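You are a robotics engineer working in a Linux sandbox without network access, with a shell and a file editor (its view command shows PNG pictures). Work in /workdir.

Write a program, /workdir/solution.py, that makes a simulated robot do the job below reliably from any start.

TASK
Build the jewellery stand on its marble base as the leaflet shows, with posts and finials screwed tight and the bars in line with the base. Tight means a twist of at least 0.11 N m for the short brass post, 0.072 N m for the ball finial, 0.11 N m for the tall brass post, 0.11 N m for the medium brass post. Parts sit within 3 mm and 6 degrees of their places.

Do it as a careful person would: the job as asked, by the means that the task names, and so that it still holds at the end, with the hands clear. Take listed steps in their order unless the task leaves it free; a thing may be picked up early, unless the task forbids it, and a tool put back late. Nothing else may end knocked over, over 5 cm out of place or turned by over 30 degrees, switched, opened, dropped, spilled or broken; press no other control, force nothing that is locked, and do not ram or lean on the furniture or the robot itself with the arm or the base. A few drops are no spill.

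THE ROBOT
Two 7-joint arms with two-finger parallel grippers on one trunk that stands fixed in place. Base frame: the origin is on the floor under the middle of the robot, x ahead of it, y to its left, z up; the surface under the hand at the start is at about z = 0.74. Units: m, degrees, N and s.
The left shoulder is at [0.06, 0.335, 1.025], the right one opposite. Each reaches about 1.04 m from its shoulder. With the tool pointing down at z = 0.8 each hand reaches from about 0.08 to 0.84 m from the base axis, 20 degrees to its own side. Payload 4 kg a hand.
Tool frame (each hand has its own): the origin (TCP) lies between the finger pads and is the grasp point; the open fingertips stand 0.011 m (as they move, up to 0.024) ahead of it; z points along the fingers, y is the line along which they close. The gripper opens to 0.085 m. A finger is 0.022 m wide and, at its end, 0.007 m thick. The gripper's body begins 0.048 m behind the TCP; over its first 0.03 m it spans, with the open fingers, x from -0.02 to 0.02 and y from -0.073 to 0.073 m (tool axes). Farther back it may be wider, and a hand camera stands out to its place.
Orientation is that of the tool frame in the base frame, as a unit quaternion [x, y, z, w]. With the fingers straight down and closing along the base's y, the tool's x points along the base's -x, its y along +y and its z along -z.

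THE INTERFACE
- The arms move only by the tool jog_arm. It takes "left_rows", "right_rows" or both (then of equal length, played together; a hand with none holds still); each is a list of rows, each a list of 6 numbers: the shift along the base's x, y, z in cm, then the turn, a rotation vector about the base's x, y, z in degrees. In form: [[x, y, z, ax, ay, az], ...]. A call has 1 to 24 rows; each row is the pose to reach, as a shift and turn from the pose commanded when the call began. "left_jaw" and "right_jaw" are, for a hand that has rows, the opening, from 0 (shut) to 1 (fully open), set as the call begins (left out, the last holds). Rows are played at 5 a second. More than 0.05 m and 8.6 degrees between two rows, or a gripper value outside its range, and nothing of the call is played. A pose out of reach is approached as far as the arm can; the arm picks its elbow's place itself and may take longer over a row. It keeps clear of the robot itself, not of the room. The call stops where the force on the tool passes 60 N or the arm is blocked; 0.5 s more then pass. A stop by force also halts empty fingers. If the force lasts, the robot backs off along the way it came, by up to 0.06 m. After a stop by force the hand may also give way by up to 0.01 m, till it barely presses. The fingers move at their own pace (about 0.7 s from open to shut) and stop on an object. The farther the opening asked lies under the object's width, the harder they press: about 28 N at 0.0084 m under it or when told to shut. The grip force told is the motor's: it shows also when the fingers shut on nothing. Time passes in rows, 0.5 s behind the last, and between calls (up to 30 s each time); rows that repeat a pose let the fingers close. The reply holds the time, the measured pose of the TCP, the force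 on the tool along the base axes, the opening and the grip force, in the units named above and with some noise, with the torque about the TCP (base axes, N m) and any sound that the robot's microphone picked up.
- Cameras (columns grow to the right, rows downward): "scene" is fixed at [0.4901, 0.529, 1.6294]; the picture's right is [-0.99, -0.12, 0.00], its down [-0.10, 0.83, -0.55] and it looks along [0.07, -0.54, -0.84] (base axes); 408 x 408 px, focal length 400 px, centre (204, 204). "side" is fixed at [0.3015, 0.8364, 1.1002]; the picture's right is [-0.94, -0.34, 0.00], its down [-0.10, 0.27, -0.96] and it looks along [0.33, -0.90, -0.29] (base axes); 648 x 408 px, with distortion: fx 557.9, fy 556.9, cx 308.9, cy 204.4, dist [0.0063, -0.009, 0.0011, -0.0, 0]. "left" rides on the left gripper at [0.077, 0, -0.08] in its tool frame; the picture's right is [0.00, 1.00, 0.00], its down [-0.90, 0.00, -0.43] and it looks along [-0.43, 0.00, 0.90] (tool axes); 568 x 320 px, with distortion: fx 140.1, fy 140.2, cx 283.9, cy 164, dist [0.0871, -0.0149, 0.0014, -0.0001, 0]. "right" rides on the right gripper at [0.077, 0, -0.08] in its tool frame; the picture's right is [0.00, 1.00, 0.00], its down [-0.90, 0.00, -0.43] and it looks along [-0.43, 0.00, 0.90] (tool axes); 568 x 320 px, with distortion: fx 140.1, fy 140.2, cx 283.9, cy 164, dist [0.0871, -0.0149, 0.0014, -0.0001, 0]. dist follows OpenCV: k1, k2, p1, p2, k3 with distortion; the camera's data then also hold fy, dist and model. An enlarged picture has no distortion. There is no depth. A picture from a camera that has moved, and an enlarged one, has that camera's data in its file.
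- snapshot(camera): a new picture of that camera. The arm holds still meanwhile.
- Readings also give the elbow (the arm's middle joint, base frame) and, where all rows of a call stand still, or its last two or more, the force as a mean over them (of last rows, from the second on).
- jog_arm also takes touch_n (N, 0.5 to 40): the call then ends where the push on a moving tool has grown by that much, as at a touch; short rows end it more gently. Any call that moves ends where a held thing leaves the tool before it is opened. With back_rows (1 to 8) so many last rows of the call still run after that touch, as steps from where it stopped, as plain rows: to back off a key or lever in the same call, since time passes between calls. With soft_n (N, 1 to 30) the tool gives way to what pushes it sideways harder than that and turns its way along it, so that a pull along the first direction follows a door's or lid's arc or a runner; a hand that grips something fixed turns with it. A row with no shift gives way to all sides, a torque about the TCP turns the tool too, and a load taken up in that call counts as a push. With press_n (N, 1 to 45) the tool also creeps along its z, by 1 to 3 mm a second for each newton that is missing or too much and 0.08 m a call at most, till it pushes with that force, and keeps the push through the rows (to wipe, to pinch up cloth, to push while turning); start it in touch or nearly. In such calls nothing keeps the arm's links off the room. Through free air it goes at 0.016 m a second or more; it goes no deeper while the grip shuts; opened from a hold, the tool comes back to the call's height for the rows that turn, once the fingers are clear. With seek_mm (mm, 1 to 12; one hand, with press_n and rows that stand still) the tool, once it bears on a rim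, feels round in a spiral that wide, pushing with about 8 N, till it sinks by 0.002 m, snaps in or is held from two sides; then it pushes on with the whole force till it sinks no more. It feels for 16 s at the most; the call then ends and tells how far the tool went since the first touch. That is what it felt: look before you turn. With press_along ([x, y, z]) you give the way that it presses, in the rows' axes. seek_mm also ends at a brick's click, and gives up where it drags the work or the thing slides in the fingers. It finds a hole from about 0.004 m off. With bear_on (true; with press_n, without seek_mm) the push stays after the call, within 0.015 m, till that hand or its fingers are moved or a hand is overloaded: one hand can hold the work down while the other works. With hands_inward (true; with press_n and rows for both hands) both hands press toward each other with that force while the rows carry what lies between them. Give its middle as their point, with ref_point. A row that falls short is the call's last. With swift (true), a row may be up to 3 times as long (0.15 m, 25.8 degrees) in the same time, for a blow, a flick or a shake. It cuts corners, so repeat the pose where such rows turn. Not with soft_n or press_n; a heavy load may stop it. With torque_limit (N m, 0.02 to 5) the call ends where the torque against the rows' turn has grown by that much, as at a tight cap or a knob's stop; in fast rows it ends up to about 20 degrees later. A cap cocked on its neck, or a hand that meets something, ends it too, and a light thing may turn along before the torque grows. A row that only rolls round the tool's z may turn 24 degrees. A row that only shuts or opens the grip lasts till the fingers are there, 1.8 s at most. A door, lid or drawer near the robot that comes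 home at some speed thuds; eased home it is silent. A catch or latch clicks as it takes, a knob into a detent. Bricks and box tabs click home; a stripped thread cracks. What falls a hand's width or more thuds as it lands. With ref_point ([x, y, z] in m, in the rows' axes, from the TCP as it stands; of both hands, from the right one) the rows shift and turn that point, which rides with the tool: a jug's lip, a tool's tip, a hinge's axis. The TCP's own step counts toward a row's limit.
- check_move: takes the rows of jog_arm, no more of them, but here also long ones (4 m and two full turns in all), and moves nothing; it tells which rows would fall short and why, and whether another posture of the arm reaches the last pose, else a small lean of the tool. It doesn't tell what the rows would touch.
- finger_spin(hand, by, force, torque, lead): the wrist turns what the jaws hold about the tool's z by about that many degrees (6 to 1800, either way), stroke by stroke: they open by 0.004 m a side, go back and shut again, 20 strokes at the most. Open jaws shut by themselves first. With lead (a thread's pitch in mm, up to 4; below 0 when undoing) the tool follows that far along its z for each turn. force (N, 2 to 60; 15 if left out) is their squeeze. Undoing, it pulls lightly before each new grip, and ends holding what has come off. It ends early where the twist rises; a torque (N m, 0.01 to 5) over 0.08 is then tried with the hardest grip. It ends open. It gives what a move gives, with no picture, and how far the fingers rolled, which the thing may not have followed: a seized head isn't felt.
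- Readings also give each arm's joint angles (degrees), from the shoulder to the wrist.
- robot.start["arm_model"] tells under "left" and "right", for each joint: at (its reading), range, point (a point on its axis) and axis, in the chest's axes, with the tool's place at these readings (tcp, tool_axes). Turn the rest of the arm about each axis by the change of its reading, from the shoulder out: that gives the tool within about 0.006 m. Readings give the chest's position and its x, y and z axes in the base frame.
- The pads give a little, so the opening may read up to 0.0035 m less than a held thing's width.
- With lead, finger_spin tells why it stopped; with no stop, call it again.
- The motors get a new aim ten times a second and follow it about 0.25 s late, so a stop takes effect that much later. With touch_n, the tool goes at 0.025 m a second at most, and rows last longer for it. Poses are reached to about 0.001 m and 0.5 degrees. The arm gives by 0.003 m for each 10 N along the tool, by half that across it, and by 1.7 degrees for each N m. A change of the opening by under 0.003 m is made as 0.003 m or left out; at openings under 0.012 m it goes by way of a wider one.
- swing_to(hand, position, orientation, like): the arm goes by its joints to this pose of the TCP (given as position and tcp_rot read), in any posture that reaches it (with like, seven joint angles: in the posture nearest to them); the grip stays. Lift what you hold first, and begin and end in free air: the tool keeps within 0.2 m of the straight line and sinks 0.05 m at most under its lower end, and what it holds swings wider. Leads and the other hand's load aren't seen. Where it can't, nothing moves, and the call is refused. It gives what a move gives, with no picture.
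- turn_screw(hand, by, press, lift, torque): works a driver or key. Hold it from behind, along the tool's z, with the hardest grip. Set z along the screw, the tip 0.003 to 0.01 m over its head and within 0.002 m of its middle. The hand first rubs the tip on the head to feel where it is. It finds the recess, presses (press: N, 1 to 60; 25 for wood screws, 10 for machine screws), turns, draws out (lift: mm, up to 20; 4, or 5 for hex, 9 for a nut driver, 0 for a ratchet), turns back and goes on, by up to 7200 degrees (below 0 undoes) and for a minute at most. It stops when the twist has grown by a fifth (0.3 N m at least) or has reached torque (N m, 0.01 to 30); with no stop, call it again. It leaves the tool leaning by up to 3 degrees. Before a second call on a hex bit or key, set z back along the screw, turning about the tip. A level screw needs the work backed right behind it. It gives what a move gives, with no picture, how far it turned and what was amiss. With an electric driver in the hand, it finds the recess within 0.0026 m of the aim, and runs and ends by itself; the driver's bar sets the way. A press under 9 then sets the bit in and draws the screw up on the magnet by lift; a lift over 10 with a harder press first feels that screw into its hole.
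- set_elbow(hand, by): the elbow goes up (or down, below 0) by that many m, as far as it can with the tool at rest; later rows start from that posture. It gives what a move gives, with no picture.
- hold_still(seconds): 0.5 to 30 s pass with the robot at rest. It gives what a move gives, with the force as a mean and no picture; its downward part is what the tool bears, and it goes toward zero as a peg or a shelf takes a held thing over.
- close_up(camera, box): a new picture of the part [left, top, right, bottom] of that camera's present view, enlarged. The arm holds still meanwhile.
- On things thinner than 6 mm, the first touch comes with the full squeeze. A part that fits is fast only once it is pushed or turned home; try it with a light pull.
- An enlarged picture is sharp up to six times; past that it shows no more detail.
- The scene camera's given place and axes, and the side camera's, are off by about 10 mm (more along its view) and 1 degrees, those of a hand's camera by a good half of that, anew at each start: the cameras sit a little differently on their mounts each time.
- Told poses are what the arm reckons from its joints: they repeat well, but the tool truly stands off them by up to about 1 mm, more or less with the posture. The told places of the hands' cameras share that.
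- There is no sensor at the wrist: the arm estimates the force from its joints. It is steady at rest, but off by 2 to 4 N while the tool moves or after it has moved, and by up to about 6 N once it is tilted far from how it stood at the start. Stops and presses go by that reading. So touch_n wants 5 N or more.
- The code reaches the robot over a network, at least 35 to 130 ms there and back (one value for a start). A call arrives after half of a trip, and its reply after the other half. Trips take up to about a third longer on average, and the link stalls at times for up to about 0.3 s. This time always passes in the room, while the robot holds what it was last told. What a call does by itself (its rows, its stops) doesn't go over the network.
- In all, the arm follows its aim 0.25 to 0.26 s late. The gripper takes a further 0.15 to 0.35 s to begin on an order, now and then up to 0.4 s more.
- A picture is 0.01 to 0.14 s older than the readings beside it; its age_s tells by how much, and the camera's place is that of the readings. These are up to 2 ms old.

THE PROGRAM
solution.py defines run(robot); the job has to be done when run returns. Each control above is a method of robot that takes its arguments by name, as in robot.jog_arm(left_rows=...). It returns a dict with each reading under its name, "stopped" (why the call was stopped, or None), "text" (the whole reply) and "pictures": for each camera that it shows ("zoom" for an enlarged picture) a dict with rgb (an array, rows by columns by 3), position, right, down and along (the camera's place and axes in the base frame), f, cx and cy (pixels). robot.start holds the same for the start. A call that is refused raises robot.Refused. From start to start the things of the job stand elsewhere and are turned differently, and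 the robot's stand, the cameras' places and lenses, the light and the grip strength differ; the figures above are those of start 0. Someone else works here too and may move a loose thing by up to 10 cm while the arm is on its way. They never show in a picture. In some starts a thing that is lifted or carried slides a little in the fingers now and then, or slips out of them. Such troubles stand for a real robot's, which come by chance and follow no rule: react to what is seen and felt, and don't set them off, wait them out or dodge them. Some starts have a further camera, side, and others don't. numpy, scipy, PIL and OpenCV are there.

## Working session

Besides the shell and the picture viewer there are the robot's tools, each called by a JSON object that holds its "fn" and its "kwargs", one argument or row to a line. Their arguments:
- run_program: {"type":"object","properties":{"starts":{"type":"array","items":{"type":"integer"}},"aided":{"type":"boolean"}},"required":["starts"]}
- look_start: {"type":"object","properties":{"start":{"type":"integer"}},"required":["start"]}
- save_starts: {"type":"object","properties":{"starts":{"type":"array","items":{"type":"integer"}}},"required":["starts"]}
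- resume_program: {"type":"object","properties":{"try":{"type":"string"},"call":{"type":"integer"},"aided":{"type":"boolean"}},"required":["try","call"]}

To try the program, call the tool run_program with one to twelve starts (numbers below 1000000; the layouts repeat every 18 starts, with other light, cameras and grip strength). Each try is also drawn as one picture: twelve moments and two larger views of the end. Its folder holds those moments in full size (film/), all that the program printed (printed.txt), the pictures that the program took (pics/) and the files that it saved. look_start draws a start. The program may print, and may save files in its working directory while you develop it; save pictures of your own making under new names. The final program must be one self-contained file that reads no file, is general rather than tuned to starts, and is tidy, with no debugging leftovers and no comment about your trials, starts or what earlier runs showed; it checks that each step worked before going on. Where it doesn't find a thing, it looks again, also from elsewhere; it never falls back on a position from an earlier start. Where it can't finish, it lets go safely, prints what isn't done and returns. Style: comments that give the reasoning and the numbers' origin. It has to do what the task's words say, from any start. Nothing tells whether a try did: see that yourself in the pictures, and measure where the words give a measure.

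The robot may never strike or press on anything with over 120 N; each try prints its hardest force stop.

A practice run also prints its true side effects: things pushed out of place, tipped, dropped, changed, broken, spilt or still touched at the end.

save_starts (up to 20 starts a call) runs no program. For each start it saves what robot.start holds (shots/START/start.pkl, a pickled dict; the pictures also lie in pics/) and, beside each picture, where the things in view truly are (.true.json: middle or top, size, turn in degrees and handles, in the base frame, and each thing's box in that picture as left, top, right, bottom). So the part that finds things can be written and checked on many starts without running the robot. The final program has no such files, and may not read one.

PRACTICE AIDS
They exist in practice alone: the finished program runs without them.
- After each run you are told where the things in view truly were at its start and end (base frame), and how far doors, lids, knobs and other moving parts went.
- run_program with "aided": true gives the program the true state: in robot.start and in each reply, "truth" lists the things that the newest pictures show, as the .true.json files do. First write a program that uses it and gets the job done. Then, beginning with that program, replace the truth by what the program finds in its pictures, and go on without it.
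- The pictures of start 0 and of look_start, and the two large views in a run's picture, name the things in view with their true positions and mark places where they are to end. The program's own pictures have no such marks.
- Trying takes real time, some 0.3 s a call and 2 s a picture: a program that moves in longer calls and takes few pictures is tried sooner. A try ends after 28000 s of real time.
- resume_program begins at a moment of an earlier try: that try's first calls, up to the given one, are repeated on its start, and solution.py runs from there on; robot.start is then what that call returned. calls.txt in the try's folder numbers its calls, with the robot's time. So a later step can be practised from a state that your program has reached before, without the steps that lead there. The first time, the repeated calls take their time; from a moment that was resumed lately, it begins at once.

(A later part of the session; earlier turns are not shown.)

```bash
cd /workdir && python dev/mk.py && tail -3 solution.py && grep -c "DROP" solution.py; cat src/p2_vision.py
```

```text
        views = {i: {**v, 'camera': None, 'offset': v['camera'].offset, 'white': v['camera'].white} for i, v in DEV.get('views', {}).items()}
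        pickle.dump(dict(calls=DEV['calls'], fits=DEV['fits'], views=views, states=DEV.get('states')), open('log.pkl', 'wb'))
        say('cpu', round(time.process_time() - t0), 'rss', __import__('resource').getrusage(0).ru_maxrss >> 10)
0
# ---------------------------------------------------------------------------------------------
# Seeing
# ---------------------------------------------------------------------------------------------

# Typical tones of the materials (see tones), taken against the white of the marble.
PALETTE = {
    "brass": [(1.15, 0.32, -1.0), (0.7, 0.22, -1.0), (0.35, 0.14, -1.6), (0.6, 0.2, 0.0)],
    "walnut": [(0.6, -0.04, -0.9)],
    "pink": [(0.3, -0.28, -0.6), (0.15, -0.16, 0.1)],
    "teal": [(-1.05, 0.5, -1.1), (-0.65, 0.33, -1.1)],
    "cream": [(0.27, 0.06, -0.3), (0.2, 0.05, 0.2)],
    "table": [(-0.03, 0.12, -0.3), (-0.03, 0.12, -1.0)],
    "white": [(0.0, 0.0, 0.0), (0.03, 0.0, -0.7)],
    "dark": [(-0.05, -0.02, -1.35)],
    "blue": [(-0.58, -0.09, -0.9)],
}
TONE_WEIGHTS = np.float32([1, 2.5, 0.2])  # the green axis spreads least, brightness goes with the light
CONFIRMED = 0.5  # a thing is there if edges show along this share of its outline


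def tones(rgb):
    """Red against blue, green against both, and brightness, as logarithms: shade barely moves the first two."""
    red, green, blue = np.moveaxis(np.log(cv2.GaussianBlur(rgb.astype(np.float32), (0, 0), 0.8) + 8), 2, 0)
    return np.dstack([red - blue, green - (red + blue) / 2, (red + green + blue) / 3])


class Camera:
    """What calibrate() learns of a hand's camera."""

    def __init__(self):
        self.offset = np.zeros(7)  # shift and turn on its mount, in its own axes; the arm's error in height
        self.white = np.float32([0, 0, 5.3])  # the marble's tones


class View:
    """An enlarged picture; blinds are the convex pieces of the hand that are in it."""

    def __init__(self, camera, picture, blinds=()):
        self.camera, self.rgb, self.blinds = camera, picture["rgb"], blinds
        self.told_place = np.array(picture["position"])
        told_axes = np.array([picture["right"], picture["down"], picture["along"]]).T
        self.told_axes = Rotation.from_matrix(told_axes).as_matrix()
        self.focal = picture["f"]
        self.centre = np.array([picture["cx"], picture["cy"]]) - 0.5  # OpenCV counts from a pixel's middle
        self.correct(camera.offset)

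    def correct(self, offset):
        self.place = self.told_place + self.told_axes @ offset[:3] + UP * offset[6]
        self.axes = self.told_axes @ Rotation.from_rotvec(offset[3:6]).as_matrix()

    def tones(self):
        return tones(self.rgb) - self.camera.white

    def materials(self):
        """For each material, the picture of where it shows."""
        seen = self.tones()
        far = np.array([np.min([length((seen - np.float32(tone)) * TONE_WEIGHTS) for tone in typical], 0)
                        for typical in PALETTE.values()])
        return {name: far.argmin(0) == index for index, name in enumerate(PALETTE)}

    def pixels(self, points):
        local = (points - self.place) @ self.axes
        return local[..., :2] / np.maximum(local[..., 2:], 5 * MM) * self.focal + self.centre

    def on_level(self, pixels, height):
        rays = (pixels - self.centre) / self.focal @ self.axes[:, :2].T + self.axes[:, 2]
        return self.place + rays * (height - self.place[2]) / rays[..., 2:]

    def sample(self, image, points):
        """The image laid out on a level grid of points."""
        rows, columns = np.array(points.shape[:2]) - 1
        corners = np.array([[0, 0], [columns, 0], [0, rows], [columns, rows]])
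        local = (points[corners[:, 1], corners[:, 0]] - self.place) @ self.axes
        steps = np.array([(local[1] - local[0]) / columns, (local[2] - local[0]) / rows, local[0]]).T
        lens = np.array([[self.focal, 0, self.centre[0]], [0, self.focal, self.centre[1]], [0, 0, 1]])
        flat = cv2.warpPerspective(image, lens @ steps, (columns + 1, rows + 1),
                                   flags=cv2.INTER_LINEAR | cv2.WARP_INVERSE_MAP)
        flat[(points - self.place) @ self.axes[:, 2] < 0] = 0
        return flat

    def cover(self, hulls):
        """The picture of where convex pieces show."""
        mask = np.zeros(self.rgb.shape[:2], np.uint8)
        for hull in hulls:
            cv2.fillConvexPoly(mask, cv2.convexHull(self.pixels(hull).round().astype(np.int32)), 1)
        return mask

    def hidden(self, hulls=()):
        """The picture of what the hand and other pieces hide, with a margin."""
        return cv2.dilate(self.cover([*self.blinds, *hulls]), np.ones((7, 7), np.uint8))


def shares(views, images, points):
    """The mean over the views of their images, on a level grid; the last channel tells where there is a view."""
    total = sum(view.sample(image, points) for view, image in zip(views, images))
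    return total / np.maximum(total[..., -1:], 0.9)


def with_seen(view, layers):
    """Layers of a view stacked with the mask of what it sees, for shares()."""
    return np.dstack([*layers, np.ones(view.rgb.shape[:2])]).astype(np.float32) * (1 - view.hidden())[..., None]


def best_rectangle(inside, outside, points, half):
    """The middle, turn and score (0 to 2) of the rectangle that best holds one map and is ringed by another."""
    step = points[1, 0, 0] - points[0, 0, 0]
    kernel = grid((0, 0, 0), [step * np.ceil((np.hypot(*half) + 0.015) / step)] * 2, step)
    found = []
    for yaw in range(-40, 41):
        beyond = (np.abs(kernel @ turned("z", yaw))[..., :2] - half).max(-1)
        bands = [(beyond <= 0) & (beyond > -0.03), (beyond > 0) & (beyond < 0.015)]
        score = sum(cv2.filter2D(image, -1, band / band.sum(), borderType=cv2.BORDER_CONSTANT)
                    for image, band in zip((inside, outside), bands))
        best = np.unravel_index(score.argmax(), score.shape)
        found.append((points[best], turned("z", yaw), score[best]))
    return max(found, key=lambda rectangle: rectangle[2])


def find_marble(views):
    """The marble is the pale, colourless rectangle; the table's own tone stands in for a white balance."""
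    images = []
    for view in views:
        seen = view.tones()
        table = np.median(seen[(seen[..., 1] > 0.05) & (seen[..., 2] > -1)], 0)
        redder, greener, brighter = np.moveaxis(seen - table, 2, 0)
        images.append(with_seen(view, [(np.abs(redder) < 0.25) & (greener < -0.07) & (brighter > -0.4)]))
    points = grid((0.6, 0, MARBLE_TOP), (0.3, 0.45), 2 * MM)
    pale = shares(views, images, points)[..., 0]
    foot, turn, score = best_rectangle(pale, 1 - pale, points, MARBLE.high[:2])
    return Thing("marble", MARBLE, "white", foot, turn) if score > 1.35 else None  # a bare table scores 1


def find_fixtures(views, marble):
    """The trays and the leaflet, which the hands have to keep clear of."""
    names = ["blue", "dark", "white", "table"]
    images = [with_seen(view, [materials[name] for name in names])
              for view in views for materials in [view.materials()]]
    points = grid((0.66, 0, TRAY_FLOOR), (0.34, 0.65), 2 * MM)
    blue, dark, white, table, seen = np.moveaxis(shares(views, images, points), 2, 0)
    found = []
    for name, share in (("blue", blue), ("dark", dark)):
        middle, turn, score = best_rectangle(share, table, points, TRAYS[name].high[:2])
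        if score > 1.1:
            found.append(Thing("tray", TRAYS[name], name, np.r_[middle[:2], TABLE], turn))
    # Of the leaflet, which stands behind the rest, the front edge and the ends show against the table.
    behind = (points[..., 0] > marble.foot[0] + 0.1) * seen
    for tray in found:
        behind *= (np.abs((points - tray.foot) @ tray.turn)[..., :2] > tray.shape.high[:2] + 5 * MM).any(-1)
    middle, turn, score = best_rectangle((1 - table) * behind, table * behind, points, (0.03, LEAFLET.high[1]))
    if score > 0.9:
        found.append(Thing("leaflet", LEAFLET, "white", np.r_[(middle - 0.03 * turn[:, 0])[:2], TABLE], turn))
        fit(found[-1], views, shifts([10 * MM, 0, 0], [0, 10 * MM, 0]) + turns(0.05 * UP), found[:-1], (15, 8, 4, 2))
    return found


def match_veins(views, marble, step, reach):
    """Rows of (view, other view, pixel in one, pixel in the other) that show the same bit of the marble's veins."""
    half = 16  # of a patch, in steps
    local = grid((0, 0, 0), (0.09, 0.155), step)
    points = marble.placed(local)
    maps = []
    for view in views:
        top = view.sample(view.tones() + 9, points) - 9
        usable = (np.abs(local[..., :2]) < MARBLE.high[:2] - 4 * MM).all(-1) & (top[..., 2] > -1.1)
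        usable &= np.abs(top[..., :2]).max(-1) < 0.3  # the brass pins stand off the plane
        veins = cv2.GaussianBlur(top[..., 2], (0, 0), 1.2) - cv2.GaussianBlur(top[..., 2], (0, 0), 6)
        maps.append((veins, ndimage.minimum_filter(usable, 2 * half + 3, mode="constant")))
    matches = []
    for a, (veins, usable) in enumerate(maps):
        corners = cv2.goodFeaturesToTrack(veins, 25, 0.05, half, mask=usable.astype(np.uint8), blockSize=15)
        corners = [] if corners is None else corners[:, 0, ::-1].astype(int)
        for (row, column), (b, (other, also_usable)) in product(corners, enumerate(maps)):
            patch = veins[row - half:row + half + 1, column - half:column + half + 1]
            top, left = max(row - half - reach, 0), max(column - half - reach, 0)
            window = other[top:row + half + reach + 1, left:column + half + reach + 1]
            score = cv2.matchTemplate(window, patch, cv2.TM_CCOEFF_NORMED)
            i, j = np.unravel_index(score.argmax(), score.shape)
            there = (top + i + half, left + j + half)
            peaked = score[i, j] > 0.8 and 0 < i < score.shape[0] - 1 and 0 < j < score.shape[1] - 1
            if a != b and peaked and also_usable[there]:
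                # The top of a parabola through the peak and its two neighbours, each way.
                finer = [(p - r) / (2 * (p + r - 2 * q)) for p, q, r in (score[i - 1:i + 2, j], score[i, j - 1:j + 2])]
                point = points[there] + marble.turn[:, :2] @ finer * step
                matches.append((a, b, *views[a].pixels(points[row, column]), *views[b].pixels(point)))
    return np.array(matches)


def likeliest(amounts, slopes, gaps, weights, widths):
    """The amounts, each expected within 1 of zero, that best close the gaps left by the present ones.

    slopes tell how much each amount closes each gap; gaps that stay wider than their widths lose their weight.
    """
    gaps = gaps + slopes @ amounts
    for _ in range(10):
        weighted = slopes.T * weights / (1 + ((gaps - slopes @ amounts) / widths) ** 2)
        amounts = np.linalg.solve(weighted @ slopes + np.eye(len(amounts)), weighted @ gaps)
    return amounts, np.abs(gaps - slopes @ amounts)


def calibrate(camera, views, marble):
    """Sets the camera's offset so that views from all round agree on the veins; returns whether they then do."""
    def apart(amounts):
        errors, gaps = amounts * spread, np.zeros((len(matches), 3))
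        for index, (view, of_arm) in enumerate(zip(views, errors[7:].reshape(-1, 6))):
            view.correct(errors[:7] + np.r_[of_arm, 0])
            first, second = matches[:, 0] == index, matches[:, 1] == index
            gaps[first] += view.on_level(matches[first, 2:4], MARBLE_TOP)
            gaps[second] -= view.on_level(matches[second, 4:6], MARBLE_TOP)
        return gaps[:, :2].ravel()

    # The camera is off by some 6 mm and 0.01 rad on its mount, and the arm by up to 1 mm anew in each posture.
    spread = np.r_[np.repeat([6 * MM, 0.01], 3), MM, np.tile(np.repeat([0.5 * MM, 0.0015], 3), len(views))]
    amounts = np.zeros(len(spread))
    for step, reach in ((0.8 * MM, 30), (0.4 * MM, 8)):
        matches = match_veins(views, marble, step, reach)
        if len(matches) < 100:
            return False
        gaps = apart(amounts)
        slopes = np.array([gaps - apart(amounts + way) for way in np.eye(len(amounts))]).T
        amounts, _ = likeliest(amounts, slopes, gaps, (0.3 * MM) ** -2, step * reach / 12)
        misses = np.abs(apart(amounts))
    points = grid(marble.foot, (0.05, 0.11), 2 * MM)
    seen = np.vstack([view.sample(tones(view.rgb), points) for view in views])
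    camera.offset, camera.white = (amounts * spread)[:7], np.median(seen[seen[..., 2] > 4.2], 0)
    return np.median(misses) < 0.3 * MM


def outline(view, thing, hidden):
    """Points on the thing's outline that the view shows, with the outline's outward normals in the picture."""
    points, normals = [], []
    for piece in map(thing.placed, thing.shape.pieces):
        pixels = view.pixels(piece)
        ring = cv2.convexHull(pixels.astype(np.float32), returnPoints=False)[:, 0]
        ring = np.r_[ring, ring[0]]
        sides = np.diff(pixels[ring], axis=0)
        way = np.r_[0, np.cumsum(length(sides))]
        at = np.arange(0.5, way[-1], max(2.5, way[-1] / 200))
        points.append(np.array([np.interp(at, way, values) for values in piece[ring].T]).T)
        normals.append(unit(sides[np.searchsorted(way, at) - 1, ::-1] * [1, -1]))
    points, normals = np.vstack(points), np.vstack(normals)
    blocked = np.pad((hidden | view.cover(thing.hulls()))[3:-3, 3:-3], 3, constant_values=1)
    outside = np.clip(view.pixels(points) + 2.5 * normals, 0, np.array(blocked.shape[::-1]) - 1)
    column, row = outside.round().astype(int).T
    shown = blocked[row, column] == 0
    return points[shown], normals[shown]


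def find_edges(seen, pixels, normals, colour, reach):
    """How far out along each normal the colour gives way to what lies beyond it; NaN where it does not.

    seen holds the tones and the plain colours of the picture.
    """
    if not len(pixels):
        return np.zeros(0)
    steps = np.arange(-2 * reach - 8, 2 * reach + 9) / 2
    lines = (pixels[:, None] + normals[:, None] * steps[:, None]).astype(np.float32)
    profile, plain = (cv2.remap(image, lines[..., 0], lines[..., 1], cv2.INTER_CUBIC, borderMode=cv2.BORDER_REPLICATE)
                      for image in seen)
    profile = profile[..., :2] * TONE_WEIGHTS[:2]
    beyond = profile[:, -4:].mean(1, keepdims=True)
    toward = np.float32(PALETTE[colour][0][:2]) * TONE_WEIGHTS[:2] - beyond
    contrast = length(toward) + 1e-6
    # Part of the contrast counts in full: brass mirrors what is round it and so is dull at its sides.
    inside = np.clip(((profile - beyond) * toward).sum(-1) / contrast / np.minimum(0.8 * contrast, 0.45), 0, 1)
    if colour == "cream":  # its lit side burns out to white, which then only outshines what lies beyond
        brighter = (plain - plain[:, -4:].mean(1, keepdims=True)).mean(-1)
        inside = np.maximum(inside, np.clip(brighter / 20, 0, 1) * (plain.max(-1) > 245))
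    rise = ndimage.correlate1d(inside, np.r_[1:7, 0, -6:0] / 21, axis=1, mode="nearest")
    rough = steps[(rise * np.exp(-0.25 * (steps / reach) ** 2)).argmax(1)]
    # Blur carries a bright colour outward, so the edge itself is the steepest step close by.
    slope = length(ndimage.correlate1d(plain, [1, 1, 0, -1, -1], axis=1, mode="nearest"))
    fine = steps[(slope * np.exp(-((steps + 0.5 - rough[:, None]) / 3) ** 2)).argmax(1)]
    return np.where((rise.max(1) > 0.3) & (contrast[:, 0] > 0.15), fine, np.nan)


def shifts(*ways):
    return [np.r_[way, 0, 0, 0] for way in ways]


def turns(*ways):
    return [np.r_[0, 0, 0, way] for way in ways]


def fit(thing, views, freedom, others=(), reaches=(5, 3, 1.5, 1)):
    """Moves the thing till its outline lies on the edges in the views.

    freedom lists the ways in which it may move (shifts, and turns about its middle), each as large
    as its likely error; reaches are the search widths of the rounds, in mm. Each view may also be
    shifted, as the arm errs by up to 1 mm, and may show edges a little too far out or in.
    Returns for each view how many points of the outline it confirms, and how many it shows.
    """
    start, freedom = thing.copy(), np.array(freedom)
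    amounts, seen = np.zeros(len(freedom) + 3 * len(views)), []
    for view in views:
        far = length(thing.middle - view.place)
        # No edge is to be expected behind a nearer thing, or before one of the same colour.
        masks = [hull for other in others if length(other.middle - view.place) < far or other.colour == thing.colour
                 for hull in other.hulls()]
        scale = view.focal * MM / max((thing.middle - view.place) @ view.axes[:, 2], 0.05)  # pixels for a mm
        view_error = 0.2 + 2 * far  # mm; the error in the arm's angles counts for more from afar
        seen.append(((view.tones(), np.float32(view.rgb)), view.hidden(masks), scale, view_error))
    for reach in reaches:
        slopes, gaps, owners = [], [], []
        for index, (view, (image, hidden, scale, view_error)) in enumerate(zip(views, seen)):
            points, normals = outline(view, thing, hidden)
            pixels = view.pixels(points)
            ways = freedom[:, None, :3] + np.cross(freedom[:, None, 3:], points - thing.middle)
            by_thing = ((view.pixels(points + ways / 100) - pixels) * normals).sum(-1).T * 100 / scale
            by_view = np.zeros((len(points), len(views), 3))
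            by_view[:, index] = np.c_[normals * view_error, np.full(len(points), 0.15)]
            by_view = by_view.reshape(-1, 3 * len(views))
            slopes.append(np.c_[by_thing, by_view])
            pixels += normals * scale * (by_view @ amounts[len(freedom):])[:, None]
            gaps.append(find_edges(image, pixels, normals, thing.colour, 2 + round(reach * scale)) / scale)
            owners.append(np.full(len(points), index))
        shown, found = np.array([len(each) for each in gaps]), np.isfinite(np.concatenate(gaps))
        slopes, gaps, owners = (np.concatenate(each)[found] for each in (slopes, gaps, owners))
        noise = np.array([0.15 + 0.6 / scale for _, _, scale, _ in seen])[owners]  # mm; 0.6 pixels of it are blur
        # Neighbouring points err alike, so a view counts as 30 of them at the most.
        weights = np.minimum(30 / shown[owners], 1) / noise ** 2
        amounts, misses = likeliest(amounts, slopes, gaps, weights, np.maximum(noise, reach / 4))
        change = amounts[:len(freedom)] @ freedom
        thing.turn = Rotation.from_rotvec(change[3:]).as_matrix() @ start.turn
        thing.foot = start.middle + change[:3] - thing.turn @ thing.shape.middle
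    return np.bincount(owners[misses < 2 * noise], minlength=len(views)), shown


def floor_under(point, bases):
    """The level at this point: that of the marble, of a tray's floor or of the table."""
    for base in bases:
        if base.shape is not LEAFLET and (np.abs((point - base.foot) @ base.turn) < base.shape.high)[:2].all():
            return MARBLE_TOP if base.shape is MARBLE else TRAY_FLOOR
    return TABLE


def loose_ways(thing):
    """The ways in which a thing can move on a level floor and show it."""
    return shifts([4 * MM, 0, 0], [0, 4 * MM, 0]) + turns(0.2 * UP) * (thing.shape is BAR or not thing.upright)


def leaning_ways(thing):
    """The ways in which a thing can differ from that if it rests on something: a fallen one, or a bar, may lean."""
    axes = [thing.turn[:, 1]] * (not thing.upright) + [np.cross(thing.turn[:, 1], UP)] * (thing.shape is BAR)
    return shifts(4 * MM * UP) + turns(*(0.15 * axis for axis in axes))


def share(confirmed, shown):
    """The share of an outline that the counts of fit() confirm; under 30 points prove little."""
    return confirmed.sum() / max(shown.sum(), 30)


def fit_at_rest(thing, views, others, bases):
    """Fits a loose thing and sets it on what bears it, unless it clearly leans. Returns its share()."""
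    level = thing.copy()
    leaning = share(*fit(thing, views, loose_ways(thing) + leaning_ways(thing), others))
    floors = np.array([floor_under(thing.middle, bases)] + [TRAY_RAILS] * (thing.shape is BAR))
    level = level.resting(turned("z", thing.yaw - level.yaw) @ level.turn,
                          np.r_[thing.ground[:2], floors[np.abs(floors - thing.bottom).argmin()]])
    resting = share(*fit(level, views, loose_ways(level), others, (2, 1, 1)))
    if thing.upright or resting > leaning - 0.1:
        thing.foot, thing.turn = level.foot, level.turn
        return resting
    return leaning


def knobs_shown(bar, views):
    """The share of brass where a bar's knobs are to be seen; they hide under a bar on its back."""
    covers = [view.cover(bar.hulls()[1:]) > view.hidden() for view in views]
    brass = np.concatenate([view.materials()["brass"][cover] for view, cover in zip(views, covers)])
    return max(brass.sum() / max(len(brass), 1), 0.2 * (bar.turn[2, 2] < -0.5))


def refine(thing, views, others, loose):
    """The thing as close views show it, with the counts of fit().

    What does not fit well is sought farther off and, if it is loose, leaning and in its other poses of rest.
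    """
    def guesses():
        yield thing.copy(), shifts(0.7 * MM * UP), (3, 2, 1, 1)
        yield thing.copy(), shifts(0.7 * MM * UP), (6, 4, 2, 1)
        if loose:
            yield thing.copy(), leaning_ways(thing), (6, 4, 2, 1)
            for turn in rest_turns(thing.shape, 30):
                guess = thing.resting(turned("z", thing.yaw) @ turn, thing.ground)
                yield guess, leaning_ways(guess), (6, 4, 2, 1)

    best = (-1,)
    for guess, ways, reaches in guesses():
        counts = fit(guess, views, loose_ways(guess) + ways, others, reaches)
        worth = share(*counts)
        if loose and thing.shape is BAR:  # its outline is much the same whichever face is up
            worth *= 0.5 + min(knobs_shown(guess, views), 0.5)
        if worth > best[0] + 0.03:
            best = worth, guess, *counts
        if best[0] > 0.92:  # a wrong pose never explains this much
            break
    return best[1:]


def rest_turns(shape, step):
    """The turns in which a part can rest, this many degrees apart."""
    upright = [(yaw, 0) for yaw in (np.arange(-90, 90, step / 1.5) if shape is BAR else [0])]
    return turned("ZY", upright + list(product(range(0, 360, step), shape.lying)))


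def likely_places(part, space, points, steps):
    """Rows of (score, thing) where a part may be, standing and lying.

    space holds the share of its colour at levels over a grid of points; a part is where its own
    space is full of that colour and the shell round it is not.
    """
    def mean(cells, offsets):
        x, y, z = (offsets / steps).round().astype(int).T
        offsets = (x * space.shape[1] + y) * space.shape[2] + z.clip(0, space.shape[2] - 1)
        return sum(space.take(cells * space.shape[2] + offset, mode="clip") for offset in offsets) / len(offsets)

    shape, choose = part.shape, np.random.default_rng(0).permutation
    spans = (np.arange(-half, half, 3 * MM) for half in (shape.high - shape.low) / 2 + 9 * MM)
    probes = np.stack(np.meshgrid(*spans), -1).reshape(-1, 3)
    gap = shape.gap(probes + shape.middle, len(shape.pieces))
    cells = np.flatnonzero(space.max(2) > 0.5)
    poses = list(product(rest_turns(shape, 15), (TRAY_FLOOR, MARBLE_TOP)))
    heights = [floor - TABLE - ((shape.corners - shape.middle) @ turn[2]).min() for turn, floor in poses]
    best, chosen = np.zeros((2, 2, points[..., 0].size))
    for index, ((turn, floor), height) in enumerate(zip(poses, heights)):
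        offsets, lies = probes @ turn.T + UP * height, int(turn[2, 2] < 0.9)
        shell = (gap > 3 * MM) & (gap < 7 * MM) & (offsets[:, 2] > floor - TABLE + 2 * MM)
        kept = cells[mean(cells, UP[None] * height) > 0.1]
        scores = mean(kept, choose(offsets[gap < -MM])[:150]) - mean(kept, choose(offsets[shell])[:250])
        scores *= 0.8 if lies else 1  # of its many turns one always fits by chance
        better = scores > best[lies, kept]
        best[lies, kept[better]], chosen[lies, kept[better]] = scores[better], index
    best, chosen = (each.reshape(2, *points.shape[:2]) for each in (best, chosen.astype(int)))
    for lies, *cell in np.argwhere((best > 0.2) & (best == ndimage.maximum_filter(best, (1, 9, 9)))):
        index = chosen[lies][tuple(cell)]
        turn = poses[index][0]
        yield best[lies][tuple(cell)], part.at(points[tuple(cell)] + UP * heights[index] - turn @ shape.middle, turn)


def find_parts(views, parts, others, bases):
    """Things like these parts that show in the views, leaving out what the others account for."""
    steps, offers = np.array([2, 2, 4]) * MM, []
    points = grid((0.62, 0, TABLE), (0.32, 0.65), steps[0])
    materials = [view.materials() for view in views]
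    for colour in sorted({part.colour for part in parts}):
        kinds = {part.shape: part for part in parts if part.colour == colour}
        images = [with_seen(view, [shown[colour]]) for view, shown in zip(views, materials)]
        heights = np.arange(0, max(shape.height for shape in kinds) + 0.035, steps[2])
        space = np.dstack([shares(views, images, points + UP * height)[..., 0].copy() for height in heights])
        offers += [offer for part in kinds.values() for offer in likely_places(part, space, points, steps)]
    found = []
    for _, thing in sorted(offers, key=lambda offer: -offer[0]):
        def is_free():
            printed = any(base.shape is LEAFLET and base.gap(thing.middle) < -8 * MM for base in bases)  # a picture
            return not printed and all(other.gap(thing.middle) > 4 * MM for other in [*others, *found])

        wanted = sum(map(thing.is_like, found)) < sum(map(thing.is_like, parts))
        if wanted and is_free() and fit_at_rest(thing, views, [*others, *found], bases) > CONFIRMED and is_free():
            found.append(thing)
    return found
```

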